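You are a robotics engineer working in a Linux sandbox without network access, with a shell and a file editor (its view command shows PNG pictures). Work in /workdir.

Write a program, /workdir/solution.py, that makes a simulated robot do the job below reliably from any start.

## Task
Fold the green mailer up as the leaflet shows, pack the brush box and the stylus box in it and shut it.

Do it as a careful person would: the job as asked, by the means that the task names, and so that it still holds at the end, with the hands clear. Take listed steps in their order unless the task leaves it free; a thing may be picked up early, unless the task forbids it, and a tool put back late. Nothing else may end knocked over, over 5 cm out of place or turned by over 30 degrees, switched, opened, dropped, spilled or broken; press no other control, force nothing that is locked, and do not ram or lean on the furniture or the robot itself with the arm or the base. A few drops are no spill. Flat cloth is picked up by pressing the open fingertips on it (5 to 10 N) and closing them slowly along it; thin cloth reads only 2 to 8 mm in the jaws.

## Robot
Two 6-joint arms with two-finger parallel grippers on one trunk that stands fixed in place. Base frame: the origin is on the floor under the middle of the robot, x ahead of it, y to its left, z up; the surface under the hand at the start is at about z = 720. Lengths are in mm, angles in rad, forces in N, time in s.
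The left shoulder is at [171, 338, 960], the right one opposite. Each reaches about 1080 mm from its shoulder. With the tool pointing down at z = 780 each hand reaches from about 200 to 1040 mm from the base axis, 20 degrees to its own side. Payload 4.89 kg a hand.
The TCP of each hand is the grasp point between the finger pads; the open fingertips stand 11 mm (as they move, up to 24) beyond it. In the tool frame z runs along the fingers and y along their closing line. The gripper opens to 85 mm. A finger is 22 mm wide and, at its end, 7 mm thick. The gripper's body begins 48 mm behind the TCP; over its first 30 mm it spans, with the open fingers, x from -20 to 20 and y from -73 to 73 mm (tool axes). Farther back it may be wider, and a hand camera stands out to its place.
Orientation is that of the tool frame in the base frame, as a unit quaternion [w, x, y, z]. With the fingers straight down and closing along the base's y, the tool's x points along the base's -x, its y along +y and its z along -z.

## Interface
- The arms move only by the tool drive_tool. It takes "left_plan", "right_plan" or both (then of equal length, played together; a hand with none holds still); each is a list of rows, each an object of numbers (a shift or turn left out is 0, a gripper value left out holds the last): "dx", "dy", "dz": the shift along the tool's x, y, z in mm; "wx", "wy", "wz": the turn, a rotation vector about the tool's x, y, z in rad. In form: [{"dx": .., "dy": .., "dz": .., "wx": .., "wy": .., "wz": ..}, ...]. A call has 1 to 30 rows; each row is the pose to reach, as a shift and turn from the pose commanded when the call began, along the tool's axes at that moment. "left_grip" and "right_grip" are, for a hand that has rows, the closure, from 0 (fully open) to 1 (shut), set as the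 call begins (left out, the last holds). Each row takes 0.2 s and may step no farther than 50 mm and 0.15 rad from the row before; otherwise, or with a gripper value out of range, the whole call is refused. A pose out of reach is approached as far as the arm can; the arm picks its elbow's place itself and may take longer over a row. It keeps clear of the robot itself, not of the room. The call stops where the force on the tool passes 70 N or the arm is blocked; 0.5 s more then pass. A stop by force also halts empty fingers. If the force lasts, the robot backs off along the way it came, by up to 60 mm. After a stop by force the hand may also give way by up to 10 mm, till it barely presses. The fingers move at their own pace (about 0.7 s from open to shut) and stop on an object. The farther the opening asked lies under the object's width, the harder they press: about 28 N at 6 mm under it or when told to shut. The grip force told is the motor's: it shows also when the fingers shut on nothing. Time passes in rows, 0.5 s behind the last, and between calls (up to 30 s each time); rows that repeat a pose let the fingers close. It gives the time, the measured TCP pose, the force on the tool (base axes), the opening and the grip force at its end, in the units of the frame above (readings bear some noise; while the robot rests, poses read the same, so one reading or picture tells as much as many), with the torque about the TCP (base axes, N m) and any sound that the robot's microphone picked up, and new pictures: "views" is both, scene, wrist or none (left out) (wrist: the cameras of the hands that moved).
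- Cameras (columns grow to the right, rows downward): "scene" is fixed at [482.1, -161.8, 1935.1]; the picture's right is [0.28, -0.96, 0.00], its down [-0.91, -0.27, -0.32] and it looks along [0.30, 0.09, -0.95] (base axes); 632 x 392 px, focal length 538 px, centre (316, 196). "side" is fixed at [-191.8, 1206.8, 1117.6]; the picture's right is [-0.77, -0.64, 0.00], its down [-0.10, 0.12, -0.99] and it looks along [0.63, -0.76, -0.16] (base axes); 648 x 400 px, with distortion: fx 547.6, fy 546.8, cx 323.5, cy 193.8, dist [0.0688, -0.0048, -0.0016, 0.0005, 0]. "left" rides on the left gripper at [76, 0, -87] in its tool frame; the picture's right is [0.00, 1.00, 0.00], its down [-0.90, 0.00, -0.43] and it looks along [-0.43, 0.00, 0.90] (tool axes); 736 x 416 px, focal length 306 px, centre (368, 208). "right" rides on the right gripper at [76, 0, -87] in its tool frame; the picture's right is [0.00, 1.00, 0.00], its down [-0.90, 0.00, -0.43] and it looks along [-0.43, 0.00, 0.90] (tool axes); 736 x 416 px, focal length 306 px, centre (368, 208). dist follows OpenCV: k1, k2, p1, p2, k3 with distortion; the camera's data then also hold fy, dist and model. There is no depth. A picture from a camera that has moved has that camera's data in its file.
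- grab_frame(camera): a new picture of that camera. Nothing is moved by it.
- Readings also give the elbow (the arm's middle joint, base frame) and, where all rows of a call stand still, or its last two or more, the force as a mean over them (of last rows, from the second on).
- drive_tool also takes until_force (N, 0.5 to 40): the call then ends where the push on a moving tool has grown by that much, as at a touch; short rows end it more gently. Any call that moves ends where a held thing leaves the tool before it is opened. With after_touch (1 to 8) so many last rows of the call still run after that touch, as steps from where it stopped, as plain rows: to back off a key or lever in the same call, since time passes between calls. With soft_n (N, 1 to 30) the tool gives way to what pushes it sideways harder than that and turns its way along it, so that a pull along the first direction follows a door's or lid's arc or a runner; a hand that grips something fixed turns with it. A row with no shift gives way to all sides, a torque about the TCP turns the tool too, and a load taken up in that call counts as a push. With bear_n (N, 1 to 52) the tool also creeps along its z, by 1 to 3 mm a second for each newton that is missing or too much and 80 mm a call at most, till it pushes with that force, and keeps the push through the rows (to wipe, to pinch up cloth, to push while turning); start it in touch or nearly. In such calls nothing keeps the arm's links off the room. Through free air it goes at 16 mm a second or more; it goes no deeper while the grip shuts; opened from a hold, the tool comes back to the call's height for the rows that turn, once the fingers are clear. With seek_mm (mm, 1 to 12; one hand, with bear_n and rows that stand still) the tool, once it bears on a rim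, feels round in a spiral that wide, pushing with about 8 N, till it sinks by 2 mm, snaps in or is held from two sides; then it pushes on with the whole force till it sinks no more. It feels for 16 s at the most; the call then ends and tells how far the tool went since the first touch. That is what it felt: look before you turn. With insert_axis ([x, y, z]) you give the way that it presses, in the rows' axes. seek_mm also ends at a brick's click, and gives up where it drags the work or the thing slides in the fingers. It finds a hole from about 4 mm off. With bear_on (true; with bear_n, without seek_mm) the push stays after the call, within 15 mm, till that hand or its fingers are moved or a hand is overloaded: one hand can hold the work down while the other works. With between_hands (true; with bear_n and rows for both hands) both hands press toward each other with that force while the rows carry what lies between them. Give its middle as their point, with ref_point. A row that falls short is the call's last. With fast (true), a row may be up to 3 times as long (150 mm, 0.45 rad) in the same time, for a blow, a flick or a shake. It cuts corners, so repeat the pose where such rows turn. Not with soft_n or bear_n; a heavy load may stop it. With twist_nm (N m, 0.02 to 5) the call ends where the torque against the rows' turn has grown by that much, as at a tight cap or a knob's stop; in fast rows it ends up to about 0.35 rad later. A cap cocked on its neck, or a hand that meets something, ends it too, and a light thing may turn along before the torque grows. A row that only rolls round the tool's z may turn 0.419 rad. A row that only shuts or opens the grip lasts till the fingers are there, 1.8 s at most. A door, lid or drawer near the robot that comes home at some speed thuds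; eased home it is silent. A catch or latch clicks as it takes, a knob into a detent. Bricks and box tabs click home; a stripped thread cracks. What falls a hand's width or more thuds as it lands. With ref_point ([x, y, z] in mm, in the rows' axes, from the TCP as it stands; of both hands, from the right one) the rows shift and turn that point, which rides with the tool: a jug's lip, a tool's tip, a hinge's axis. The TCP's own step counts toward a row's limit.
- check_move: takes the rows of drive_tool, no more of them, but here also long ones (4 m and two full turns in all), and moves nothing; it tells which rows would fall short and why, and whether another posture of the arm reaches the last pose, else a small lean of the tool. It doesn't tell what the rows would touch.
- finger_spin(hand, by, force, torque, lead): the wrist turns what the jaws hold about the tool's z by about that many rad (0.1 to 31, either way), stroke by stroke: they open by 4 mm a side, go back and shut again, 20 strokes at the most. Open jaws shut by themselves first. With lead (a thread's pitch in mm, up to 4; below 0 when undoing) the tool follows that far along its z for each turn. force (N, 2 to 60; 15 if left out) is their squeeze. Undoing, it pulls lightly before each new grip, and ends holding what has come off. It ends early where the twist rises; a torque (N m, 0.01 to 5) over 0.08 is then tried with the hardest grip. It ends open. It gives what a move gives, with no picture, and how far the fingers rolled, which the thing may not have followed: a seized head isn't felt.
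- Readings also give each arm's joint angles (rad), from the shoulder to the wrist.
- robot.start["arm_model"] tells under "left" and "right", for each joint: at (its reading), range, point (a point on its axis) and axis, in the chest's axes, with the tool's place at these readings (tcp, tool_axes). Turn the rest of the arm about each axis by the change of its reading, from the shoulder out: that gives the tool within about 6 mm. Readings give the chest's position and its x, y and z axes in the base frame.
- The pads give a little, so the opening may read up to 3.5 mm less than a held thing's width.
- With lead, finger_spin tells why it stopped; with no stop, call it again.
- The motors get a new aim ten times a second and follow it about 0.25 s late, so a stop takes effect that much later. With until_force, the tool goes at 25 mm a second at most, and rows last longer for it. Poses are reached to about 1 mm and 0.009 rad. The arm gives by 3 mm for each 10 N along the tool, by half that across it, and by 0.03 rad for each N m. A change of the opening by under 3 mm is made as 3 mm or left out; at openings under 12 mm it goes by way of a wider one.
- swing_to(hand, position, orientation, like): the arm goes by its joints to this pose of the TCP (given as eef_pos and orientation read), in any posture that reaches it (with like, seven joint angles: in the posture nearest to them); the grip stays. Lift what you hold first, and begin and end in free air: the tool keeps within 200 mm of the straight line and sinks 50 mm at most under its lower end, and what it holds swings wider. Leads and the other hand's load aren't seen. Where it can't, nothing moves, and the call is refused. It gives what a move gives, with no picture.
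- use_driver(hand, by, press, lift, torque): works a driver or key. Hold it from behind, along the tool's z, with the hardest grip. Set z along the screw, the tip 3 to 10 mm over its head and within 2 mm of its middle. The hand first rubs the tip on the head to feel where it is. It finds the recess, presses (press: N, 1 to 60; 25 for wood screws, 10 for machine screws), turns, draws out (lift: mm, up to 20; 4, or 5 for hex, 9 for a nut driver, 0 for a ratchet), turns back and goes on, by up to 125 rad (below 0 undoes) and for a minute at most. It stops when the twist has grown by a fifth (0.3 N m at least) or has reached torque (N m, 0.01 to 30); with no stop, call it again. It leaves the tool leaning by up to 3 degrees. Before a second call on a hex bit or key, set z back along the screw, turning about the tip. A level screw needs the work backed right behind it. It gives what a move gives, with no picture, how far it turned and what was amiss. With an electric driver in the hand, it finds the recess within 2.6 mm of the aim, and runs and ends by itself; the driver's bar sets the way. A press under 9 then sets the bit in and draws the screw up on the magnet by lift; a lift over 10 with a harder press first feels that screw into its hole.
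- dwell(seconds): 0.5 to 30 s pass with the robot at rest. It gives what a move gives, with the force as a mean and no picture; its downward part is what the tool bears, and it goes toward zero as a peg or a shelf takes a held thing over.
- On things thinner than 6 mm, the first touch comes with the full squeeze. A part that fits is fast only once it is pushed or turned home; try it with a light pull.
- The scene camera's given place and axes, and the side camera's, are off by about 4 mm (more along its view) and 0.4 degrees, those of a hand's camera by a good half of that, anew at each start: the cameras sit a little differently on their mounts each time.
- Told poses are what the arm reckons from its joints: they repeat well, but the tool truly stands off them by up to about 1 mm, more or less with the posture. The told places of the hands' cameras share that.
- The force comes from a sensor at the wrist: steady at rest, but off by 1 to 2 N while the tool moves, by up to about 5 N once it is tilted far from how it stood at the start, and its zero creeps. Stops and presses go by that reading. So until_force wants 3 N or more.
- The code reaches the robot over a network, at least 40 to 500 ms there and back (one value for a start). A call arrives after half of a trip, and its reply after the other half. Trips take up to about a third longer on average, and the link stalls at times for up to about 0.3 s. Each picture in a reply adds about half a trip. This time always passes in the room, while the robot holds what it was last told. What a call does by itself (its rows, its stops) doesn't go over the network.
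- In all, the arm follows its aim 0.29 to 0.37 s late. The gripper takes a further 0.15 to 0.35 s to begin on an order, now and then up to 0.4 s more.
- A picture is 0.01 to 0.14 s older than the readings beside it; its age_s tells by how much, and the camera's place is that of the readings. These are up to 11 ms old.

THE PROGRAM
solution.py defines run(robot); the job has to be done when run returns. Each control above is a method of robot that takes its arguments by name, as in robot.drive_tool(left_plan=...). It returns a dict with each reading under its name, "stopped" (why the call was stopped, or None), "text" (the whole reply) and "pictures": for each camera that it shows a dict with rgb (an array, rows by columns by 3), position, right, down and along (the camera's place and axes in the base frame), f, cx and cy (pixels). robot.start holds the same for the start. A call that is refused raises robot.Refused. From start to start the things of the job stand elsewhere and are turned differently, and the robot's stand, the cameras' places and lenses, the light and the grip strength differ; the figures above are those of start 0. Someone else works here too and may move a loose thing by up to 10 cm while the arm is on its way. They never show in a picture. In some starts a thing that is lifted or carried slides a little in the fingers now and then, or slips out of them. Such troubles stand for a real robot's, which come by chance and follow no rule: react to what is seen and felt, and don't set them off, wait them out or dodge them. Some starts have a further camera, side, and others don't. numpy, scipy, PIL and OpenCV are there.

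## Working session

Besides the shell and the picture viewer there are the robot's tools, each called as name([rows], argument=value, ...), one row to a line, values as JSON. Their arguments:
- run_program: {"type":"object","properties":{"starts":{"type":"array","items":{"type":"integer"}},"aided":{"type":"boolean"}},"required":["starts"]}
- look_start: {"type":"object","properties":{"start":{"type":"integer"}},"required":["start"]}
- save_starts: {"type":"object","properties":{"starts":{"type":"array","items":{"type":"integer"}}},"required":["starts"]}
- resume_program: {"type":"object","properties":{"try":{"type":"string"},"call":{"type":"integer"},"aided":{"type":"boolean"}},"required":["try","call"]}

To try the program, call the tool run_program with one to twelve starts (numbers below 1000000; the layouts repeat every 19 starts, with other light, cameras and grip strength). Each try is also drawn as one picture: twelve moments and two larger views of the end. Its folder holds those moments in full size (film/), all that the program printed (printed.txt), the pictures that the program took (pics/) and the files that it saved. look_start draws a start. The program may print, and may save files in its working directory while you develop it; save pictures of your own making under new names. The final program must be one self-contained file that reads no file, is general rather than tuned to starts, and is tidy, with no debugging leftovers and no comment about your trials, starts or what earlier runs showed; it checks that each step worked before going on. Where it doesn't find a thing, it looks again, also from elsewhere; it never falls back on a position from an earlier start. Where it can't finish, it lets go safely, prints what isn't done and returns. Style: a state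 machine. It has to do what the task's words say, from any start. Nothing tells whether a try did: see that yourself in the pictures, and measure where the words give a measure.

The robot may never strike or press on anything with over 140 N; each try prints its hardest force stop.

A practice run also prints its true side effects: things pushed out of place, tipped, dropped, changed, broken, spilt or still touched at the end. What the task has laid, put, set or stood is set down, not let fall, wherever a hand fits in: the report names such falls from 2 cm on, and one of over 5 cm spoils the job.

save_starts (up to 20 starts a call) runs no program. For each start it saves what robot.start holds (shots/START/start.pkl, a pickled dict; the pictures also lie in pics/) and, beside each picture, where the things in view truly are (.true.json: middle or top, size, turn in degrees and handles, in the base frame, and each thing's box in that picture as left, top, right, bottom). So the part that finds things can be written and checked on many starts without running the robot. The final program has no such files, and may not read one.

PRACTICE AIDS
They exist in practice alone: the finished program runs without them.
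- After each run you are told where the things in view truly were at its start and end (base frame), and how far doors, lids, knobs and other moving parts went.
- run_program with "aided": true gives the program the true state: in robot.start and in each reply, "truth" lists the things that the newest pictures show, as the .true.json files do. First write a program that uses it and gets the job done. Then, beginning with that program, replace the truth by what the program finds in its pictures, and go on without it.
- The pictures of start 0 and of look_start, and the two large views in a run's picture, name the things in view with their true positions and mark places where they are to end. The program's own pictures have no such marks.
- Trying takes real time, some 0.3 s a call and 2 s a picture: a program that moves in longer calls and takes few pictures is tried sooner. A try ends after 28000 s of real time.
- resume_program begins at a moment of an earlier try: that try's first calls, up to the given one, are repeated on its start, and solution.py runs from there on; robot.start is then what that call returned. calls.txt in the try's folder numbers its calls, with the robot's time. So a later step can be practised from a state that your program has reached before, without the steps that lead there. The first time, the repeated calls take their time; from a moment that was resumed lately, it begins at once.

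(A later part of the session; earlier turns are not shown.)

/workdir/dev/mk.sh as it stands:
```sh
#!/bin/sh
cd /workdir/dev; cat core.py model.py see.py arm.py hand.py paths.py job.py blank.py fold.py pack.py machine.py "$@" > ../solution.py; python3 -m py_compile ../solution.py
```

```bash
cd /workdir/dev; cat ../runs/084_start116/trace.txt | cut -c1-230 | head -60
```

```text
272 t800.9 recover:1726<HOOK:1952 L5 p[-132.7  -66.4  289.7] f[ 0.7 -0.1  0.4] g0.0 R5 p[136.7 -63.7 290.4] f[-0.6  0.3 -0.8] g0.0
273 t801.8 recover:1727<HOOK:1952 L1 p[-132.7  -66.4  289.7] f[ 0.7 -0.2  0.3] g0.0 R1 p[136.7 -63.7 290.4] f[-0.9  0.3 -0.8] g0.0
274 t802.7 recover:1728<HOOK:1952 L1 p[-132.7  -66.4  289.7] f[ 0.9 -0.1  0.1] g0.0 R1 p[136.7 -63.7 290.4] f[-0.5  0.2 -0.9] g0.0
275 t804.5 recover:1729<HOOK:1952 L1 p[-133.4  -66.7  292.7] f[ 0.7 -0.2  0. ] g50.1 R1 p[137.3 -64.  293.5] f[-0.8  0.2 -0.6] g50.4
276 t806.0 leave:984<recover:1731<HOOK:1952 L4 p[-135.4  -65.9  292.8] f[ 0.7 -0.2 -0.3] g50.1 R4 p[135.8 -65.5 292.5] f[-0.8  0.  -1. ] g50.4
277 t806.0 views:1035<_views:1871<look:1066<recover:1733<HOOK:1952
  look(5.0s) 277: lid=55(+3) lt=94(-4) li=85(+5) lw=88(+23) rt=93(-3) ri=86(+4) rw=88(+27) x=758(+0.9) y=27(-0.1) yaw=-56(-0.0) brush[ 3.7 27.8 12.2] y0 t0 stylus[  0.5 -21.8  12.2] y1 t0
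== fold the tuck #1 call 277 t806
278 t814.0 enter:980<hold_back:1451<fold_tuck:1462 L10 p[-125.6    0.    16. ] f[0.4 0.4 0.4] g50.1 R10 p[126.9   0.5  15.6] f[-0.8  1.5 -0.3] g50.4
279 t820.4 hold_back:1455<fold_tuck:1462 L28 p[-99.4  -0.1  15.9] f[-2.4  0.5 -0.9] g50.4 R28 p[100.6   0.4  15.4] f[ 2.4  1.1 -0.6] g50.4
280 t823.7 leave:984<hold_back:1456<fold_tuck:1462 L13 p[-135.3  -66.   293. ] f[ 0.7 -0.3  0.3] g50.1 R13 p[136.  -65.9 292.5] f[-0.4  0.5 -0.5] g50.4
  look(0.3s) 280: lid=54(+3) lt=94(-4) li=85(+5) lw=88(+22) rt=93(-3) ri=86(+4) rw=88(+27) x=678(+0.5) y=-24(-0.1) yaw=-58(-0.2) brush[ 4.  28.  12.2] y-0 t0 stylus[  0.1 -21.5  12.2] y1 t0
281 t829.6 enter:980<hold:1009<hold_back:1458<fold_tuck:1462 L24 p[-0.6 69.1 45.1] f[-1.4  0.6 -0.8] g69.9
282 t831.0 hold:1019<hold_back:1458<fold_tuck:1462 L3 p[-0.5 58.2 45.5] f[-1.7  1.6 -0.9] g69.9
283 t835.1 enter:980<fold_tuck:1465 R17 p[ -2.9 -99.3 143.3] f[-0.2  1.5 -0.3] g0.0
284 t836.8 fold_tuck:1468 L0 p[-1.  60.9 46.6] f[-1.8  6.  -1.1] g70.9 R5 p[ -3.  -91.2 138.4] f[ 0.2 -7.1  5.3] g0.0
285 t841.8 fold_tuck:1472 R21 p[ -2.  -48.   66.3] f[-0.7 -2.3  0.3] g0.0
286 t847.4 fold_tuck:1473
287 t849.7 fold_tuck:1474 R8 p[ -2.6 -97.7 111.6] f[-0.6  0.6 -0.9] g0.0
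288 t853.6 leave:984<fold_tuck:1476 R16 p[135.  -65.8 289.6] f[-0.9 -0.1 -0.7] g0.0
  look(0.5s) 288: lid=42(+5) lt=94(-4) li=85(+5) lw=87(+23) rt=93(-3) ri=86(+4) rw=87(+27) x=676(-0.5) y=-26(+0.2) yaw=-58(-0.2) tuck=?(66) brush[ 3.9 28.4 12.2] y0 t0 stylus[  0.4 -22.5  12.2] y1 t0
== shut the lid #1 call 288 t854
289 t856.5 enter:980<shut_lid:1486 R8 p[  0.7 -33.6 146.9] f[ 0.1 -1.1 -0.4] g27.9
290 t860.9 shut_lid:1487 R18 p[  1.3 -26.2  77.1] f[-0.3 -4.6  1.1] g29.2
291 t863.4 shut_lid:1488 R9 p[  1.7 -28.   89.5] f[ 1.1 -0.2  2.1] g27.9
292 t867.8 shut_lid:1493 R18 p[  1.3 -33.2  59.8] f[-0.2 -0.3  6.3] g27.9
293 t873.5 shut_lid:1494 R0 p[  1.3 -33.2  59.7] f[-0.5  0.3  6.5] g27.9
294 t876.4 leave:984<shut_lid:1496 R11 p[135.6 -65.5 290.6] f[-0.2  0.4 -1.2] g27.9
295 t882.4 leave:984<release:1028<shut_lid:1497 L26 p[-136.  -67.  297.] f[0.6 0.1 0.2] g69.9
296 t882.4 views:1035<_views:1871<look:1061<release:1029<shut_lid:1497
  look(0.1s) 296: lid=90(+2) lt=94(-4) li=86(+4) lw=89(+21) rt=93(-3) ri=86(+4) rw=89(+26) x=675(-0.1) y=-26(-0.5) yaw=-58(-0.0) tuck=?(90) brush[ 3.8 28.4 12.2] y-0 t0 stylus[ -0.1 -21.1  12.2] y1 t0
297 t886.9 shut_lid:1498 L17 p[ -0.1  81.  175.5] f[-1.3  0.1 -0.4] g85.2
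298 t891.5 leave:984<shut_lid:1500 L19 p[-137.6  -67.2  302.2] f[0.9 0.1 0.1] g85.2
```

View /workdir/runs/084_start116/film.png

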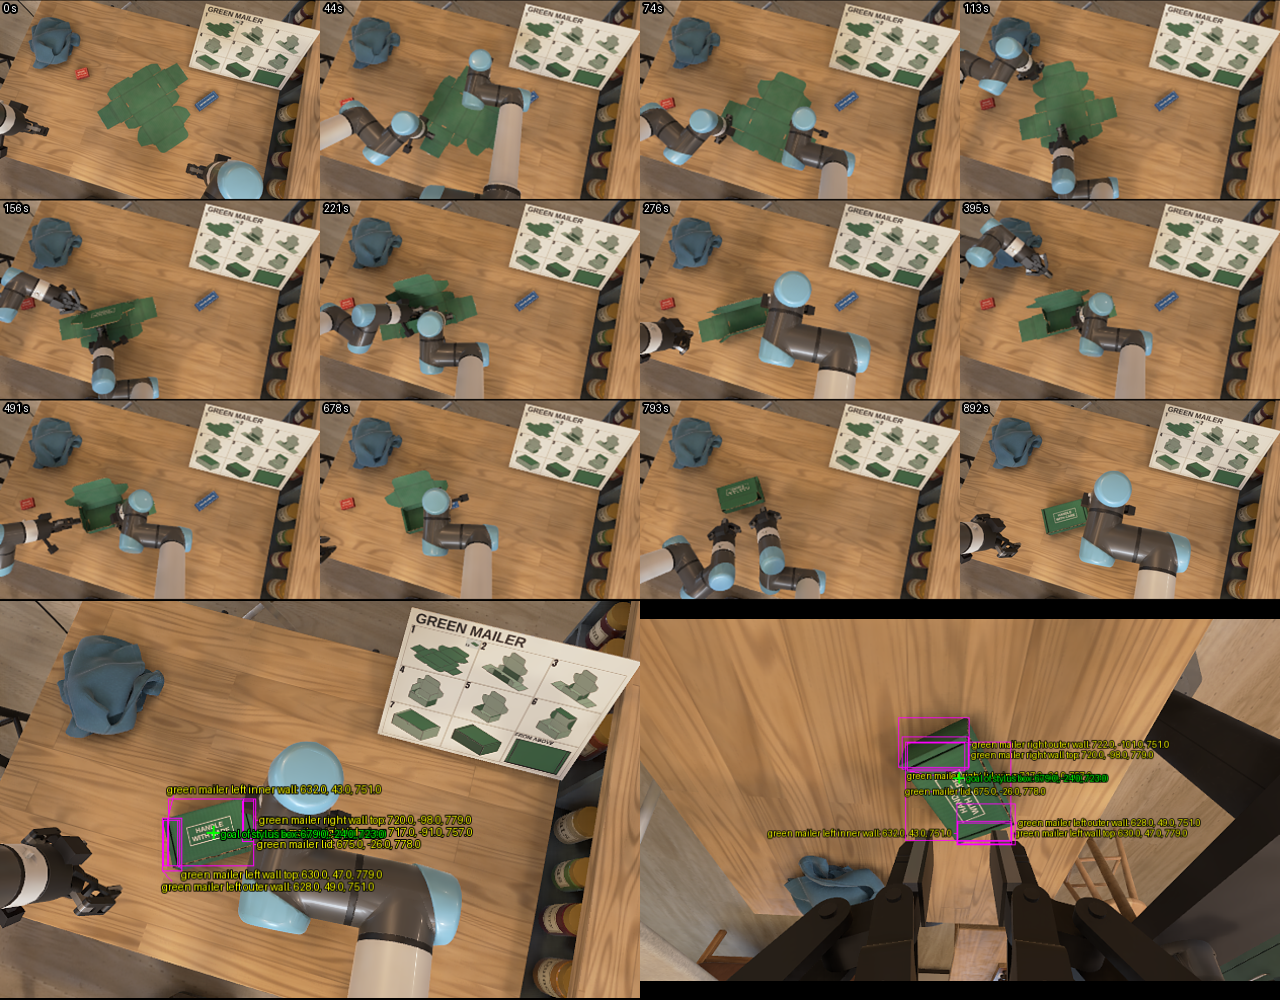

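resume_program(try="083_start116", call=271, aided=true)

```text
start 116: the program ran to its end; ended at 934 s after 41 calls; force stops 0; side effects: none; picture: runs/085_start116/film.png
truly, at the start (base frame, mm): green mailer middle [815.0, -143.0, 721.0], turned 139.0 degrees; brush box middle [864.0, -417.0, 729.0], turned 142.0 degrees; green mailer inside top [812.0, -146.0, 723.0], turned 139.0 degrees; stylus box middle [833.0, 150.0, 729.0], turned -57.0 degrees; green mailer right inner wall middle [678.0, -24.0, 721.0], turned to -0.0 degrees (shut 90.0, open 0.0); green mailer tuck flap middle [661.0, -320.0, 721.0], turned to -0.0 degrees (shut 90.0, open 0.0); green mailer right wall top middle [702.0, -45.0, 721.0], turned to -0.0 degrees (shut 90.0, open 0.0); green mailer right outer wall middle [726.0, -66.0, 721.0], turned to -0.0 degrees (shut 90.0, open 0.0); green mailer lid middle [710.0, -263.0, 721.0], turned to -0.0 degrees (shut 90.0, open 0.0); green mailer right front ear middle [786.0, -13.0, 721.0], turned to -0.0 degrees (shut 90.0, open 0.0); green mailer left lid wing middle [784.0, -328.0, 721.0], turned to 0.0 degrees (shut 90.0, open 0.0); green mailer right lid wing middle [636.0, -199.0, 721.0], turned to 0.0 degrees (shut 90.0, open 0.0); green mailer right back ear middle [682.0, -132.0, 721.0], turned to 0.0 degrees (shut 90.0, open 0.0)
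truly, at the end (base frame, mm): green mailer middle [680.0, -22.0, 722.0], turned -57.0 degrees; brush box middle [709.0, -8.0, 732.0], turned -57.0 degrees; green mailer inside top [684.0, -20.0, 723.0], turned -57.0 degrees; stylus box middle [672.0, -28.0, 732.0], turned -57.0 degrees; green mailer right wall top middle [726.0, -94.0, 779.0], turned to 94.8 degrees (shut 90.0, open 0.0); green mailer left wall top middle [635.0, 49.0, 779.0], turned to 94.8 degrees (shut 90.0, open 0.0); green mailer left front ear middle [610.0, 33.0, 749.0], turned to 89.4 degrees (shut 90.0, open 0.0); green mailer right front ear middle [702.0, -110.0, 749.0], turned to 89.4 degrees (shut 90.0, open 0.0); green mailer right lid wing middle [723.0, -87.0, 756.0], turned to 88.9 degrees (shut 90.0, open 0.0); green mailer left lid wing middle [640.0, 43.0, 756.0], turned to 88.9 degrees (shut 90.0, open 0.0); green mailer right outer wall middle [728.0, -97.0, 751.0], turned to 89.5 degrees (shut 90.0, open 0.0); green mailer left outer wall middle [633.0, 52.0, 751.0], turned to 89.5 degrees (shut 90.0, open 0.0); green mailer right inner wall middle [724.0, -91.0, 751.0], turned to 84.5 degrees (shut 90.0, open 0.0); green mailer left inner wall middle [637.0, 46.0, 751.0], turned to 84.4 degrees (shut 90.0, open 0.0); green mailer lid middle [681.0, -22.0, 777.0], turned to 91.5 degrees (shut 90.0, open 0.0); green mailer right back ear middle [750.0, -79.0, 749.0], turned to 89.5 degrees (shut 90.0, open 0.0)
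truly, parts that move: green mailer right inner wall turns from 90 (shut) to 0 (open) degrees: -0 at the start, -0 to 108.6 on the way, 84.5 at the end; green mailer tuck flap turns from 90 (shut) to 0 (open) degrees: -0 at the start, -1 to 121.2 on the way, 88 at the end; green mailer right wall top turns from 90 (shut) to 0 (open) degrees: -0 at the start, -0.4 to 98.4 on the way, 94.8 at the end; green mailer right outer wall turns from 90 (shut) to 0 (open) degrees: -0 at the start, -0 to 90.5 on the way, 89.5 at the end; green mailer lid turns from 90 (shut) to 0 (open) degrees: -0 at the start, -56.7 to 91.5 on the way, 91.5 at the end; green mailer right front ear turns from 90 (shut) to 0 (open) degrees: -0 at the start, -39.6 to 154.9 on the way, 89.4 at the end; green mailer left lid wing turns from 90 (shut) to 0 (open) degrees: 0 at the start, -1 to 91.7 on the way, 88.9 at the end; green mailer right lid wing turns from 90 (shut) to 0 (open) degrees: 0 at the start, 0 to 92.9 on the way, 88.9 at the end
DONE
t934 fmax11 repeats: {'place the blank': 2, 'shut the lid': 2}
```

```bash
cd /workdir/dev; cat ../runs/085_start116/trace.txt | cut -c1-230 | head -70; grep -n "def lid_gape" -A48 see.py; grep -n "def rear_pose" -A10 paths.py hand.py
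```

```text
  look(1.5s) 271: lid=44(+3) lt=94(-4) li=85(+5) lw=88(-0) rt=94(-4) ri=86(+4) rw=88(-1) x=686(+0.7) y=-18(+0.2) yaw=-57(+0.0) brush[ 2.9 30.7 12.2] y0 t0 stylus[ -0.1 -12.6  12.2] y0 t0
272 t791.0 enter:980<fold_wings:1421<HOOK:1954 L16 p[-78.1 -13.6  88.4] f[ 1.7 -0.1  1.5] g38.0 R16 p[ 78.6 -13.   88. ] f[ 0.6 -1.6 -0.2] g38.0
273 t792.2 fold_wings:1422<HOOK:1954 L2 p[-78.1 -13.6  88.3] f[ 1.6 -0.1  1.3] g38.0 R2 p[ 78.8 -13.6  88.1] f[ 1.  -1.4 -0.5] g38.0
274 t794.9 fold_wings:1424<HOOK:1954 L7 p[-77.6 -12.7  87.3] f[ 4.4 -0.4  1.3] g2.9 R7 p[ 78.2 -12.4  87. ] f[-1.7 -0.7  0.1] g3.2
275 t798.3 fold_wings:1427<HOOK:1954 L13 p[-78.   24.3 121.4] f[ 0.2 -0.7 -0.4] g3.2 R13 p[ 78.7  24.5 121.3] f[-0.2  0.5 -1.1] g3.2
276 t803.5 fold_wings:1428<HOOK:1954 L18 p[-75.6  24.1 122.1] f[ 1.  -0.7 -0.9] g3.2 R18 p[ 76.6  24.7 121.8] f[-1.  -0.6 -0.7] g3.2
277 t807.9 fold_wings:1429<HOOK:1954 L18 p[-76.  -18.4  69. ] f[2.9 2.2 9.4] g3.2 R18 p[ 76.6 -18.9  69.5] f[ 0.8 -4.8  7.2] g2.9
278 t816.4 fold_wings:1430<HOOK:1954 L0 p[-76.  -18.4  69.1] f[3.4 2.2 9.8] g3.2 R0 p[ 76.6 -18.8  69.4] f[ 0.6 -4.3  7. ] g2.9
279 t818.2 fold_wings:1431<HOOK:1954 L5 p[-75.9 -14.   84.8] f[ 1.9  0.2 -0.7] g3.2 R5 p[ 76.6 -13.9  84.4] f[ 0.2 -1.7  0.3] g3.2
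280 t819.5 fold_wings:1433<HOOK:1954 L3 p[-77.9 -13.8  85.1] f[ 5.4 -0.  -0.3] g3.2 R3 p[ 77.7 -13.8  84.2] f[-3.  -2.3  0.5] g3.2
281 t822.0 fold_wings:1434<HOOK:1954 L6 p[-78.9 -15.   86.8] f[ 1.9 -0.   1.2] g43.9 R6 p[ 78.8 -14.9  85.8] f[ 0.3 -2.6 -0.9] g43.9
282 t826.3 leave:984<fold_wings:1436<HOOK:1954 L17 p[-135.5  -66.   293.5] f[ 0.7 -0.4 -0.3] g43.9 R17 p[135.6 -66.  292.3] f[-1.2  0.1 -0.8] g43.9
  look(0.3s) 282: lid=48(+2) lt=95(-5) li=84(+6) lw=88(+0) rt=95(-5) ri=84(+6) rw=88(-1) x=686(+0.5) y=-19(+0.0) yaw=-57(-0.1) brush[ 3.2 32.5 12.2] y-0 t0 stylus[ 0.3 -8.6 12.2] y-0 t0
  look(0.5s) 282: lid=48(+2) lt=95(-5) li=84(+6) lw=88(+1) rt=95(-5) ri=84(+6) rw=88(-1) x=686(+0.5) y=-19(+0.0) yaw=-57(-0.1) brush[ 3.2 32.5 12.2] y-0 t0 stylus[ 0.3 -8.6 12.2] y-0 t0
== fold the tuck #1 call 282 t826
283 t832.8 enter:980<hold:1009<hold_back:1458<fold_tuck:1462 L24 p[-0.1 69.5 46.3] f[-1.5  0.7 -0.5] g69.9
284 t834.1 hold:1019<hold_back:1458<fold_tuck:1462 L3 p[-0.2 58.7 47.3] f[-1.5  0.8 -0.9] g69.9
285 t838.3 enter:980<fold_tuck:1465 R17 p[ -2.9 -88.  159.5] f[-0.6  0.6 -1.2] g0.0
286 t840.0 fold_tuck:1468 L0 p[-0.4 60.  47.1] f[-1.2  3.9 -1.9] g69.9 R5 p[ -3.1 -79.3 154.8] f[ 0.3 -4.9  5.2] g0.0
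287 t841.3 fold_tuck:1468 L0 p[-0.4 61.  47.2] f[-0.6  6.5 -3.3] g69.9 R3 p[ -3.2 -78.2 154.5] f[ 0.5 -8.   7.5] g0.0
288 t846.3 fold_tuck:1472 L0 p[-0.3 59.6 47.2] f[-1.9  3.3 -1.3] g69.9 R21 p[ -3.  -48.6  67.8] f[-0.  -2.  -0.2] g0.0
289 t851.8 fold_tuck:1473
290 t854.2 fold_tuck:1474 R8 p[ -3.2 -97.8 112.1] f[-0.3  0.8 -0.8] g0.0
291 t858.1 leave:984<fold_tuck:1476 R16 p[135.  -65.6 290.1] f[-0.3 -0.3 -1.5] g0.0
  look(0.5s) 291: lid=41(+6) lt=95(-5) li=84(+6) rt=95(-5) ri=84(+6) x=684(-0.1) y=-20(+0.0) yaw=-57(+0.2) tuck=?(58) brush[ 2.5 31.6 12.2] y0 t0 stylus[ 0.3 -8.6 12.2] y0 t0
== shut the lid #1 call 291 t858
292 t861.0 enter:980<shut_lid:1486 R8 p[  0.1 -33.6 152.6] f[ 0.2 -0.7 -0.7] g27.9
293 t865.5 shut_lid:1487 L0 p[ 0.1 63.6 47.5] f[-1.6  6.  -1.7] g69.9 R19 p[ -0.2 -28.   79.4] f[ 0.5 -8.3  2.7] g33.1
294 t868.0 shut_lid:1488 R9 p[  0.4 -29.4  91.2] f[ 0.9 -3.2  1.3] g32.0
295 t872.4 shut_lid:1493 L0 p[ 0.2 62.7 47.3] f[-1.9  4.6 -1.3] g69.9 R18 p[ -0.2 -34.9  60.5] f[ 0.7 -6.2  7.4] g32.4
296 t878.0 shut_lid:1494 L0 p[ 0.2 62.7 47.3] f[-2.   4.5 -1.5] g69.9 R0 p[ -0.3 -34.8  60.5] f[ 0.8 -6.   6.9] g32.4
297 t879.1 leave:984<shut_lid:1496 R11 p[  0.5 -34.1 152.6] f[ 0.4  0.1 -1.1] g26.8 STOP stopped in row 3 (right hand): the held thing left the tool; the commanded pose is now the measured one
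298 t881.7 leave:984<shut_lid:1496 L9 p[ 0.8 61.4 46. ] f[-1.7  0.7 -0.6] g69.9 R9 p[135.  -66.1 290.8] f[-0.   0.4 -0.9] g26.8
299 t887.7 leave:984<release:1028<shut_lid:1497 L26 p[-136.5  -66.5  297.6] f[ 0.6  0.2 -0.1] g69.9
300 t887.7 views:1035<_views:1871<look:1061<release:1029<shut_lid:1497
  look(0.1s) 300: lid=76(+16) tuck=100(-11) lt=95(-5) li=84(+6) rt=95(-5) ri=84(+6) x=683(+0.7) y=-20(-0.2) yaw=-57(+0.0) brush[ 2.7 32.3 12.2] y0 t0 stylus[ 0.8 -9.3 12.2] y0 t0
301 t892.1 shut_lid:1498 L17 p[ -0.3  81.1 176.3] f[-1.4  0.4  0. ] g84.8
302 t896.7 leave:984<shut_lid:1500 L19 p[-137.7  -66.8  302.5] f[0.4 0.1 0.1] g84.8
== shut the lid #2 call 302 t897
303 t902.3 enter:980<hold:1009<hold_back:1458<shut_lid:1481 L24 p[-0.2 69.1 45.8] f[-1.8  0.4 -0.6] g69.9
304 t903.6 hold:1019<hold_back:1458<shut_lid:1481 L3 p[-0.3 58.4 46. ] f[-1.8  1.2 -0.8] g69.9
305 t906.2 enter:980<shut_lid:1491 R9 p[ -0.  -27.6  92.1] f[ 0.1 -0.4 -0.7] g26.8
306 t910.6 shut_lid:1493 R18 p[ -0.3 -34.2  57.3] f[-1.1  1.1  2.9] g26.8
307 t916.2 shut_lid:1494
308 t919.1 leave:984<shut_lid:1496 R11 p[134.8 -65.7 290.7] f[-0.8  0.  -0.9] g26.8
309 t925.1 leave:984<release:1028<shut_lid:1497 L26 p[-136.3  -66.4  297.8] f[0.7 0.  0.3] g69.9
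310 t925.1 views:1035<_views:1871<look:1061<release:1029<shut_lid:1497
  look(0.1s) 310: lid=92(+1) lt=95(-5) li=84(+6) rt=95(-5) ri=84(+6) x=680(-0.1) y=-22(-0.6) yaw=-57(+0.1) tuck=?(90) brush[ 3.4 32.  12.2] y0 t0 stylus[ 0.3 -9.9 12.2] y0 t0
311 t929.5 shut_lid:1498 L17 p[ -0.6  81.1 176.6] f[-1.7 -0.4 -1. ] g84.8
312 t934.2 leave:984<shut_lid:1500 L19 p[-137.2  -66.5  302.3] f[ 0.8 -0.2  0.3] g84.8
307:def lid_gape(view, floor):
308-    """The angle by which a nearly shut lid stands open, from where its green ends in a view from behind."""
309-    x, z = np.meshgrid(np.arange(-50, 51, 5.0), np.arange(WALL_H - 6, WALL_H + 45, 0.5))
310-    green = sample(view["green"], project(view, apply(floor, np.stack([x, np.full_like(x, 3.5 - WALL_Y), z], -1))))
311-    shown = np.isfinite(green).all(0)
312-    if shown.sum() < 4:
313-        raise Trouble("the lid's edge is hidden")
314-    top = z[::-1, 0][np.argmax(np.median(green[::-1, shown], 1) > 0.55)]
315-    return math.degrees(math.asin((top - WALL_H) / (TUCK_Y - LID_Y)))
316-
317-
318-def on_table(place):
319-    return 400 < place[0] < 1200 and abs(place[1]) < 580
paths.py:91:def rear_pose():
paths.py-92-    """The left camera behind the mailer, looking over its lid."""
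paths.py-93-    return tip_at((0, 75, 165), stance(90, 28, 90))
paths.py-94-
paths.py-95-
paths.py-96-def slanted(s, outward, backward):
paths.py-97-    """The camera toward the front, the hand leaning out to its side and then toward the back."""
paths.py-98-    return turn((1, 0, 0), -backward)[:3, :3] @ stance(-90, outward, 90 - 90 * s)
paths.py-99-
paths.py-100-
paths.py-101-def ear_push(side, wall, angles, angle):
```

```bash
cd /workdir/dev && ./mk.sh && cp ../solution.py ../tmp/final_v5.py && md5sum ../solution.py && wc -l ../solution.py && grep -n -E "truth|open\(|pickle|print\(" ../solution.py
```

```text
e08a6d1ca201f920ab5d38d681820c90  ../solution.py
1813 ../solution.py
1788:            print("while letting go:", trouble)
1804:            print("not done:", "; ".join(names[index:]))
1811:                print("%s: %s" % (state.name, trouble))
1813:    print("the mailer is folded, packed and shut")
```

run_program(starts=[106,107,108,109,110,111,124,125,131,132,133,135])

```text
start 106: the program ran to its end; ended at 808 s after 273 calls; force stops 0; side effects: none; picture: runs/086_start106/film.png
truly, at the start (base frame, mm): green mailer middle [716.0, 53.0, 721.0], turned -75.0 degrees; brush box middle [855.0, -270.0, 729.0], turned 71.0 degrees; green mailer inside top [720.0, 54.0, 723.0], turned -75.0 degrees; stylus box middle [830.0, 330.0, 729.0], turned -107.0 degrees; green mailer left inner wall middle [670.0, 229.0, 721.0], turned to -0.0 degrees (shut 90.0, open 0.0); green mailer left wall top middle [678.0, 198.0, 721.0], turned to -0.0 degrees (shut 90.0, open 0.0); green mailer left front ear middle [612.0, 137.0, 721.0], turned to -0.0 degrees (shut 90.0, open 0.0); green mailer left outer wall middle [686.0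, 167.0, 721.0], turned to -0.0 degrees (shut 90.0, open 0.0); green mailer right inner wall middle [762.0, -122.0, 721.0], turned to -0.0 degrees (shut 90.0, open 0.0); green mailer right wall top middle [754.0, -92.0, 721.0], turned to -0.0 degrees (shut 90.0, open 0.0); green mailer right front ear middle [666.0, -71.0, 721.0], turned to -0.0 degrees (shut 90.0, open 0.0); green mailer left back ear middle [765.0, 177.0, 721.0], turned to 0.0 degrees (shut 90.0, open 0.0); green mailer right outer wall middle [746.0, -60.0, 721.0], turned to -0.0 degrees (shut 90.0, open 0.0); green mailer front wall middle [638.0, 33.0, 721.0], turned to 0.0 degrees (shut 90.0, open 0.0)
truly, at the end (base frame, mm): green mailer middle [683.0, -18.0, 721.0], turned -58.0 degrees; brush box middle [709.0, -4.0, 732.0], turned 122.0 degrees; green mailer inside top [687.0, -16.0, 723.0], turned -58.0 degrees; stylus box middle [672.0, -23.0, 732.0], turned -58.0 degrees; green mailer right wall top middle [728.0, -90.0, 779.0], turned to 94.7 degrees (shut 90.0, open 0.0); green mailer left wall top middle [638.0, 55.0, 779.0], turned to 94.4 degrees (shut 90.0, open 0.0); green mailer right lid wing middle [724.0, -83.0, 757.0], turned to 88.9 degrees (shut 90.0, open 0.0); green mailer left lid wing middle [643.0, 48.0, 757.0], turned to 88.9 degrees (shut 90.0, open 0.0); green mailer right front ear middle [703.0, -106.0, 749.0], turned to 89.4 degrees (shut 90.0, open 0.0); green mailer left front ear middle [613.0, 39.0, 749.0], turned to 89.4 degrees (shut 90.0, open 0.0); green mailer right outer wall middle [730.0, -93.0, 751.0], turned to 89.5 degrees (shut 90.0, open 0.0); green mailer left outer wall middle [636.0, 57.0, 751.0], turned to 89.5 degrees (shut 90.0, open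 0.0); green mailer right inner wall middle [726.0, -87.0, 751.0], turned to 84.6 degrees (shut 90.0, open 0.0); green mailer left inner wall middle [640.0, 51.0, 751.0], turned to 84.9 degrees (shut 90.0, open 0.0); green mailer lid middle [683.0, -18.0, 779.0], turned to 89.9 degrees (shut 90.0, open 0.0); green mailer right back ear middle [752.0, -75.0, 749.0], turned to 89.5 degrees (shut 90.0, open 0.0)
truly, parts that move: green mailer left inner wall turns from 90 (shut) to 0 (open) degrees: -0 at the start, -0 to 109.4 on the way, 84.9 at the end; green mailer left wall top turns from 90 (shut) to 0 (open) degrees: -0 at the start, -0 to 94.4 on the way, 94.4 at the end; green mailer left front ear turns from 90 (shut) to 0 (open) degrees: -0 at the start, -46.6 to 156.6 on the way, 89.4 at the end; green mailer left outer wall turns from 90 (shut) to 0 (open) degrees: -0 at the start, -0 to 90.5 on the way, 89.5 at the end; green mailer right inner wall turns from 90 (shut) to 0 (open) degrees: -0 at the start, -0 to 108.3 on the way, 84.6 at the end; green mailer right wall top turns from 90 (shut) to 0 (open) degrees: -0 at the start, -0.4 to 98.2 on the way, 94.7 at the end; green mailer right front ear turns from 90 (shut) to 0 (open) degrees: -0 at the start, -46.6 to 155.8 on the way, 89.4 at the end; green mailer left back ear turns from 90 (shut) to 0 (open) degrees: 0 at the start, -22.2 to 153.7 on the way, 89.5 at the end
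the mailer is folded, packed and shut

start 107: the program ran to its end; ended at 912 s after 271 calls; force stops 0; side effects: none; picture: runs/086_start107/film.png
truly, at the start (base frame, mm): green mailer middle [788.0, -26.0, 721.0], turned -25.0 degrees; brush box middle [920.0, -356.0, 729.0], turned 96.0 degrees; green mailer inside top [790.0, -23.0, 723.0], turned -25.0 degrees; stylus box middle [930.0, 267.0, 729.0], turned -86.0 degrees; green mailer left lid wing middle [766.0, 160.0, 721.0], turned to 0.0 degrees (shut 90.0, open 0.0); green mailer left back ear middle [724.0, 91.0, 721.0], turned to 0.0 degrees (shut 90.0, open 0.0); green mailer left inner wall middle [624.0, 50.0, 721.0], turned to -0.0 degrees (shut 90.0, open 0.0); green mailer left wall top middle [652.0, 37.0, 721.0], turned to -0.0 degrees (shut 90.0, open 0.0); green mailer left outer wall middle [681.0, 23.0, 721.0], turned to -0.0 degrees (shut 90.0, open 0.0); green mailer lid middle [855.0, 118.0, 721.0], turned to -0.0 degrees (shut 90.0, open 0.0); green mailer back wall middle [822.0, 47.0, 721.0], turned to -0.0 degrees (shut 90.0, open 0.0); green mailer left front ear middle [657.0, -53.0, 721.0], turned to -0.0 degrees (shut 90.0, open 0.0); green mailer tuck flap middle [887.0, 187.0, 721.0], turned to -0.0 degrees (shut 90.0, open 0.0); sandwich press switch middle [770.0, -759.0, 928.0], turned to -7.0 degrees (shut -7.0, open 7.0); green mailer front wall middle [754.0, -99.0, 721.0], turned to 0.0 degrees (shut 90.0, open 0.0); green mailer right front ear middle [852.0, -143.0, 721.0], turned to -0.0 degrees (shut 90.0, open 0.0)
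truly, at the end (base frame, mm): green mailer middle [684.0, -20.0, 721.0], turned -58.0 degrees; brush box middle [710.0, -5.0, 732.0], turned -57.0 degrees; green mailer inside top [688.0, -18.0, 723.0], turned -58.0 degrees; stylus box middle [672.0, -27.0, 732.0], turned -58.0 degrees; green mailer left wall top middle [639.0, 51.0, 779.0], turned to 93.4 degrees (shut 90.0, open 0.0); green mailer right wall top middle [730.0, -92.0, 779.0], turned to 94.6 degrees (shut 90.0, open 0.0); green mailer left lid wing middle [643.0, 45.0, 758.0], turned to 88.8 degrees (shut 90.0, open 0.0); green mailer right lid wing middle [726.0, -86.0, 758.0], turned to 88.8 degrees (shut 90.0, open 0.0); green mailer left front ear middle [614.0, 36.0, 749.0], turned to 89.4 degrees (shut 90.0, open 0.0); green mailer right front ear middle [705.0, -108.0, 749.0], turned to 89.4 degrees (shut 90.0, open 0.0); green mailer left outer wall middle [637.0, 54.0, 751.0], turned to 89.5 degrees (shut 90.0, open 0.0); green mailer right outer wall middle [732.0, -95.0, 751.0], turned to 89.5 degrees (shut 90.0, open 0.0); green mailer left inner wall middle [641.0, 48.0, 751.0], turned to 85.9 degrees (shut 90.0, open 0.0); green mailer right inner wall middle [728.0, -89.0, 751.0], turned to 84.7 degrees (shut 90.0, open 0.0); green mailer lid middle [685.0, -20.0, 779.0], turned to 89.2 degrees (shut 90.0, open 0.0); green mailer left back ear middle [663.0, 67.0, 749.0], turned to 89.5 degrees (shut 90.0, open 0.0)
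truly, parts that move: green mailer left lid wing turns from 90 (shut) to 0 (open) degrees: 0 at the start, -0.9 to 92.1 on the way, 88.8 at the end; green mailer left back ear turns from 90 (shut) to 0 (open) degrees: 0 at the start, -22.9 to 154.8 on the way, 89.5 at the end; green mailer left inner wall turns from 90 (shut) to 0 (open) degrees: -0 at the start, -0 to 109.3 on the way, 85.9 at the end; green mailer left wall top turns from 90 (shut) to 0 (open) degrees: -0 at the start, -0 to 95.9 on the way, 93.4 at the end; green mailer left outer wall turns from 90 (shut) to 0 (open) degrees: -0 at the start, -0 to 90.5 on the way, 89.5 at the end; green mailer lid turns from 90 (shut) to 0 (open) degrees: -0 at the start, -57.6 to 89.2 on the way, 89.2 at the end; green mailer back wall turns from 90 (shut) to 0 (open) degrees: -0 at the start, -0 to 146.1 on the way, 91.2 at the end; green mailer left front ear turns from 90 (shut) to 0 (open) degrees: -0 at the start, -46.8 to 154.2 on the way, 89.4 at the end
the mailer is folded, packed and shut

start 108: the program ran to its end; ended at 942 s after 321 calls; force stops 0; side effects: none; picture: runs/086_start108/film.png
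truly, at the start (base frame, mm): green mailer middle [816.0, 12.0, 721.0], turned 54.0 degrees; brush box middle [867.0, -259.0, 729.0], turned -18.0 degrees; green mailer inside top [813.0, 15.0, 723.0], turned 54.0 degrees; stylus box middle [857.0, 323.0, 729.0], turned -98.0 degrees; green mailer right lid wing middle [745.0, 186.0, 721.0], turned to 0.0 degrees (shut 90.0, open 0.0); green mailer left inner wall middle [709.0, -134.0, 721.0], turned to -0.0 degrees (shut 90.0, open 0.0); green mailer tuck flap middle [627.0, 151.0, 721.0], turned to -0.0 degrees (shut 90.0, open 0.0); green mailer lid middle [688.0, 107.0, 721.0], turned to -0.0 degrees (shut 90.0, open 0.0); green mailer left wall top middle [727.0, -109.0, 721.0], turned to -0.0 degrees (shut 90.0, open 0.0); green mailer right back ear middle [816.0, 146.0, 721.0], turned to 0.0 degrees (shut 90.0, open 0.0); green mailer left outer wall middle [747.0, -83.0, 721.0], turned to -0.0 degrees (shut 90.0, open 0.0); green mailer left back ear middle [689.0, -28.0, 721.0], turned to 0.0 degrees (shut 90.0, open 0.0); green mailer back wall middle [751.0, 60.0, 721.0], turned to -0.0 degrees (shut 90.0, open 0.0); green mailer left lid wing middle [629.0, 28.0, 721.0], turned to 0.0 degrees (shut 90.0, open 0.0); green mailer left front ear middle [816.0, -121.0, 721.0], turned to -0.0 degrees (shut 90.0, open 0.0); green mailer right wall top middle [905.0, 133.0, 721.0], turned to -0.0 degrees (shut 90.0, open 0.0)
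truly, at the end (base frame, mm): green mailer middle [685.0, -21.0, 722.0], turned -58.0 degrees; brush box middle [710.0, -8.0, 732.0], turned -58.0 degrees; green mailer inside top [689.0, -18.0, 723.0], turned -58.0 degrees; stylus box middle [673.0, -26.0, 732.0], turned -58.0 degrees; green mailer right wall top middle [730.0, -93.0, 779.0], turned to 92.6 degrees (shut 90.0, open 0.0); green mailer left wall top middle [640.0, 52.0, 779.0], turned to 94.9 degrees (shut 90.0, open 0.0); green mailer right lid wing middle [726.0, -86.0, 758.0], turned to 88.8 degrees (shut 90.0, open 0.0); green mailer right front ear middle [705.0, -108.0, 749.0], turned to 89.4 degrees (shut 90.0, open 0.0); green mailer left lid wing middle [645.0, 46.0, 758.0], turned to 88.8 degrees (shut 90.0, open 0.0); green mailer left front ear middle [616.0, 36.0, 749.0], turned to 89.4 degrees (shut 90.0, open 0.0); green mailer right outer wall middle [732.0, -96.0, 751.0], turned to 89.5 degrees (shut 90.0, open 0.0); green mailer right inner wall middle [728.0, -90.0, 751.0], turned to 86.7 degrees (shut 90.0, open 0.0); green mailer left outer wall middle [639.0, 55.0, 751.0], turned to 89.5 degrees (shut 90.0, open 0.0); green mailer left inner wall middle [642.0, 49.0, 751.0], turned to 84.4 degrees (shut 90.0, open 0.0); green mailer lid middle [686.0, -20.0, 779.0], turned to 89.8 degrees (shut 90.0, open 0.0); green mailer right back ear middle [754.0, -78.0, 749.0], turned to 89.5 degrees (shut 90.0, open 0.0)
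truly, parts that move: green mailer right lid wing turns from 90 (shut) to 0 (open) degrees: 0 at the start, 0 to 91.3 on the way, 88.8 at the end; green mailer left inner wall turns from 90 (shut) to 0 (open) degrees: -0 at the start, -0 to 99.1 on the way, 84.4 at the end; green mailer tuck flap turns from 90 (shut) to 0 (open) degrees: -0 at the start, -0 to 119.4 on the way, 89.8 at the end; green mailer lid turns from 90 (shut) to 0 (open) degrees: -0 at the start, -57.9 to 89.9 on the way, 89.8 at the end; green mailer left wall top turns from 90 (shut) to 0 (open) degrees: -0 at the start, -0 to 97.9 on the way, 94.9 at the end; green mailer right back ear turns from 90 (shut) to 0 (open) degrees: 0 at the start, -25.3 to 153.7 on the way, 89.5 at the end; green mailer left outer wall turns from 90 (shut) to 0 (open) degrees: -0 at the start, -0 to 90.5 on the way, 89.5 at the end; green mailer left back ear turns from 90 (shut) to 0 (open) degrees: 0 at the start, -25.3 to 152.2 on the way, 89.5 at the end
pack the brush box: the brush box is not in the fingers
pack the brush box: the brush box is not in the fingers
the mailer is folded, packed and shut

start 109: the program ran to its end; ended at 862 s after 278 calls; force stops 0; side effects: none; picture: runs/086_start109/film.png
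truly, at the start (base frame, mm): green mailer middle [774.0, 55.0, 721.0], turned 24.0 degrees; brush box middle [911.0, -320.0, 729.0], turned 73.0 degrees; green mailer inside top [772.0, 59.0, 723.0], turned 24.0 degrees; stylus box middle [949.0, 271.0, 729.0], turned -107.0 degrees; green mailer tuck flap middle [677.0, 269.0, 721.0], turned to -0.0 degrees (shut 90.0, open 0.0); green mailer left front ear middle [709.0, -61.0, 721.0], turned to -0.0 degrees (shut 90.0, open 0.0); green mailer right lid wing middle [797.0, 241.0, 721.0], turned to 0.0 degrees (shut 90.0, open 0.0); green mailer lid middle [708.0, 201.0, 721.0], turned to -0.0 degrees (shut 90.0, open 0.0); green mailer left lid wing middle [619.0, 160.0, 721.0], turned to 0.0 degrees (shut 90.0, open 0.0); green mailer front wall middle [807.0, -18.0, 721.0], turned to 0.0 degrees (shut 90.0, open 0.0); green mailer left inner wall middle [609.0, -19.0, 721.0], turned to -0.0 degrees (shut 90.0, open 0.0); green mailer left wall top middle [637.0, -7.0, 721.0], turned to -0.0 degrees (shut 90.0, open 0.0); green mailer back wall middle [741.0, 129.0, 721.0], turned to -0.0 degrees (shut 90.0, open 0.0); green mailer right back ear middle [839.0, 172.0, 721.0], turned to 0.0 degrees (shut 90.0, open 0.0); green mailer left outer wall middle [667.0, 7.0, 721.0], turned to -0.0 degrees (shut 90.0, open 0.0); blue shorts middle [976.0, 433.0, 752.0], its own corners (two of the hem, then the upper outer ends) [[963.0, 387.0, 721.0], [1089.0, 399.0, 721.0], [1094.0, 507.0, 726.0], [963.0, 533.0, 723.0]], the middle of its top edge [1053.0, 458.0, 721.0], 18% lying open
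truly, at the end (base frame, mm): green mailer middle [684.0, -21.0, 721.0], turned -58.0 degrees; brush box middle [711.0, -7.0, 732.0], turned 122.0 degrees; green mailer inside top [688.0, -19.0, 723.0], turned -58.0 degrees; stylus box middle [668.0, -29.0, 732.0], turned -58.0 degrees; green mailer left wall top middle [639.0, 51.0, 779.0], turned to 93.6 degrees (shut 90.0, open 0.0); green mailer right wall top middle [730.0, -93.0, 779.0], turned to 94.6 degrees (shut 90.0, open 0.0); green mailer left lid wing middle [643.0, 45.0, 758.0], turned to 88.8 degrees (shut 90.0, open 0.0); green mailer left front ear middle [614.0, 35.0, 749.0], turned to 89.4 degrees (shut 90.0, open 0.0); green mailer right lid wing middle [726.0, -86.0, 758.0], turned to 88.8 degrees (shut 90.0, open 0.0); green mailer right front ear middle [705.0, -108.0, 749.0], turned to 89.4 degrees (shut 90.0, open 0.0); green mailer left outer wall middle [637.0, 54.0, 751.0], turned to 89.5 degrees (shut 90.0, open 0.0); green mailer right outer wall middle [732.0, -96.0, 751.0], turned to 89.5 degrees (shut 90.0, open 0.0); green mailer left inner wall middle [641.0, 48.0, 751.0], turned to 85.7 degrees (shut 90.0, open 0.0); green mailer right inner wall middle [728.0, -90.0, 751.0], turned to 84.6 degrees (shut 90.0, open 0.0); green mailer lid middle [685.0, -21.0, 779.0], turned to 89.7 degrees (shut 90.0, open 0.0); green mailer left back ear middle [663.0, 66.0, 749.0], turned to 89.5 degrees (shut 90.0, open 0.0)
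truly, parts that move: green mailer tuck flap turns from 90 (shut) to 0 (open) degrees: -0 at the start, -0 to 119.8 on the way, 89.9 at the end; green mailer left front ear turns from 90 (shut) to 0 (open) degrees: -0 at the start, -46.7 to 155.7 on the way, 89.4 at the end; green mailer right lid wing turns from 90 (shut) to 0 (open) degrees: 0 at the start, 0 to 92.3 on the way, 88.8 at the end; green mailer lid turns from 90 (shut) to 0 (open) degrees: -0 at the start, -57.7 to 89.7 on the way, 89.7 at the end; green mailer left lid wing turns from 90 (shut) to 0 (open) degrees: 0 at the start, -1 to 91.4 on the way, 88.8 at the end; green mailer front wall turns from 90 (shut) to 0 (open) degrees: 0 at the start, 0 to 151.5 on the way, 89.2 at the end; green mailer left inner wall turns from 90 (shut) to 0 (open) degrees: -0 at the start, -0 to 109 on the way, 85.7 at the end; green mailer left wall top turns from 90 (shut) to 0 (open) degrees: -0 at the start, -0 to 96.5 on the way, 93.6 at the end
the mailer is folded, packed and shut

start 110: the program ran to its end; ended at 816 s after 280 calls; force stops 0; side effects: none; picture: runs/086_start110/film.png
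truly, at the start (base frame, mm): green mailer middle [790.0, 53.0, 721.0], turned 141.0 degrees; brush box middle [921.0, -234.0, 729.0], turned 63.0 degrees; green mailer inside top [788.0, 50.0, 723.0], turned 141.0 degrees; stylus box middle [918.0, 222.0, 729.0], turned -69.0 degrees; green mailer tuck flap middle [642.0, -128.0, 721.0], turned to -0.0 degrees (shut 90.0, open 0.0); green mailer left lid wing middle [766.0, -132.0, 721.0], turned to 0.0 degrees (shut 90.0, open 0.0); green mailer right front ear middle [757.0, 183.0, 721.0], turned to -0.0 degrees (shut 90.0, open 0.0); green mailer right inner wall middle [650.0, 168.0, 721.0], turned to -0.0 degrees (shut 90.0, open 0.0); green mailer right wall top middle [674.0, 148.0, 721.0], turned to -0.0 degrees (shut 90.0, open 0.0); green mailer lid middle [690.0, -70.0, 721.0], turned to -0.0 degrees (shut 90.0, open 0.0); green mailer right outer wall middle [699.0, 128.0, 721.0], turned to -0.0 degrees (shut 90.0, open 0.0); green mailer left back ear middle [824.0, -76.0, 721.0], turned to 0.0 degrees (shut 90.0, open 0.0); green mailer front wall middle [841.0, 116.0, 721.0], turned to 0.0 degrees (shut 90.0, open 0.0); green mailer back wall middle [739.0, -9.0, 721.0], turned to -0.0 degrees (shut 90.0, open 0.0); green mailer right back ear middle [657.0, 60.0, 721.0], turned to 0.0 degrees (shut 90.0, open 0.0); green mailer right lid wing middle [613.0, -8.0, 721.0], turned to 0.0 degrees (shut 90.0, open 0.0)
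truly, at the end (base frame, mm): green mailer middle [684.0, -21.0, 721.0], turned -58.0 degrees; brush box middle [711.0, -4.0, 732.0], turned 122.0 degrees; green mailer inside top [688.0, -19.0, 723.0], turned -58.0 degrees; stylus box middle [672.0, -25.0, 732.0], turned -58.0 degrees; green mailer right wall top middle [729.0, -93.0, 779.0], turned to 94.7 degrees (shut 90.0, open 0.0); green mailer left wall top middle [639.0, 52.0, 779.0], turned to 93.9 degrees (shut 90.0, open 0.0); green mailer right lid wing middle [725.0, -86.0, 757.0], turned to 88.9 degrees (shut 90.0, open 0.0); green mailer left lid wing middle [644.0, 45.0, 757.0], turned to 88.9 degrees (shut 90.0, open 0.0); green mailer right front ear middle [704.0, -108.0, 749.0], turned to 89.4 degrees (shut 90.0, open 0.0); green mailer left front ear middle [614.0, 36.0, 749.0], turned to 89.4 degrees (shut 90.0, open 0.0); green mailer right outer wall middle [731.0, -96.0, 751.0], turned to 89.5 degrees (shut 90.0, open 0.0); green mailer left outer wall middle [638.0, 55.0, 751.0], turned to 89.5 degrees (shut 90.0, open 0.0); green mailer right inner wall middle [727.0, -90.0, 751.0], turned to 84.6 degrees (shut 90.0, open 0.0); green mailer left inner wall middle [641.0, 49.0, 751.0], turned to 85.4 degrees (shut 90.0, open 0.0); green mailer lid middle [685.0, -20.0, 779.0], turned to 89.9 degrees (shut 90.0, open 0.0); green mailer right back ear middle [753.0, -78.0, 749.0], turned to 89.5 degrees (shut 90.0, open 0.0)
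truly, parts that move: green mailer tuck flap turns from 90 (shut) to 0 (open) degrees: -0 at the start, -0 to 120.2 on the way, 89.8 at the end; green mailer left lid wing turns from 90 (shut) to 0 (open) degrees: 0 at the start, -0.7 to 92 on the way, 88.9 at the end; green mailer right front ear turns from 90 (shut) to 0 (open) degrees: -0 at the start, -44.4 to 156.5 on the way, 89.4 at the end; green mailer right inner wall turns from 90 (shut) to 0 (open) degrees: -0 at the start, -0 to 109.4 on the way, 84.6 at the end; green mailer right wall top turns from 90 (shut) to 0 (open) degrees: -0 at the start, -0.4 to 98.2 on the way, 94.7 at the end; green mailer lid turns from 90 (shut) to 0 (open) degrees: -0 at the start, -56.8 to 89.9 on the way, 89.9 at the end; green mailer right outer wall turns from 90 (shut) to 0 (open) degrees: -0 at the start, -0 to 90.5 on the way, 89.5 at the end; green mailer left back ear turns from 90 (shut) to 0 (open) degrees: 0 at the start, -23.2 to 153.1 on the way, 89.5 at the end
the mailer is folded, packed and shut

start 111: the program ran to its end; ended at 875 s after 285 calls; force stops 0; side effects: none; picture: runs/086_start111/film.png
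truly, at the start (base frame, mm): green mailer middle [817.0, 13.0, 721.0], turned 123.0 degrees; brush box middle [955.0, -315.0, 729.0], turned 36.0 degrees; green mailer inside top [813.0, 10.0, 723.0], turned 123.0 degrees; stylus box middle [956.0, 313.0, 729.0], turned -115.0 degrees; green mailer right inner wall middle [719.0, 166.0, 721.0], turned to -0.0 degrees (shut 90.0, open 0.0); green mailer right wall top middle [736.0, 139.0, 721.0], turned to -0.0 degrees (shut 90.0, open 0.0); green mailer right outer wall middle [753.0, 112.0, 721.0], turned to -0.0 degrees (shut 90.0, open 0.0); green mailer right front ear middle [826.0, 146.0, 721.0], turned to -0.0 degrees (shut 90.0, open 0.0); green mailer right back ear middle [692.0, 61.0, 721.0], turned to 0.0 degrees (shut 90.0, open 0.0); green mailer right lid wing middle [629.0, 10.0, 721.0], turned to 0.0 degrees (shut 90.0, open 0.0); green mailer front wall middle [884.0, 56.0, 721.0], turned to 0.0 degrees (shut 90.0, open 0.0); blue shorts middle [1026.0, 483.0, 752.0], its own corners (two of the hem, then the upper outer ends) [[1013.0, 437.0, 721.0], [1139.0, 449.0, 721.0], [1144.0, 557.0, 726.0], [1013.0, 583.0, 723.0]], the middle of its top edge [1103.0, 508.0, 721.0], 18% lying open; sandwich press switch middle [820.0, -709.0, 928.0], turned to -7.0 degrees (shut -7.0, open 7.0); green mailer back wall middle [749.0, -31.0, 721.0], turned to -0.0 degrees (shut 90.0, open 0.0)
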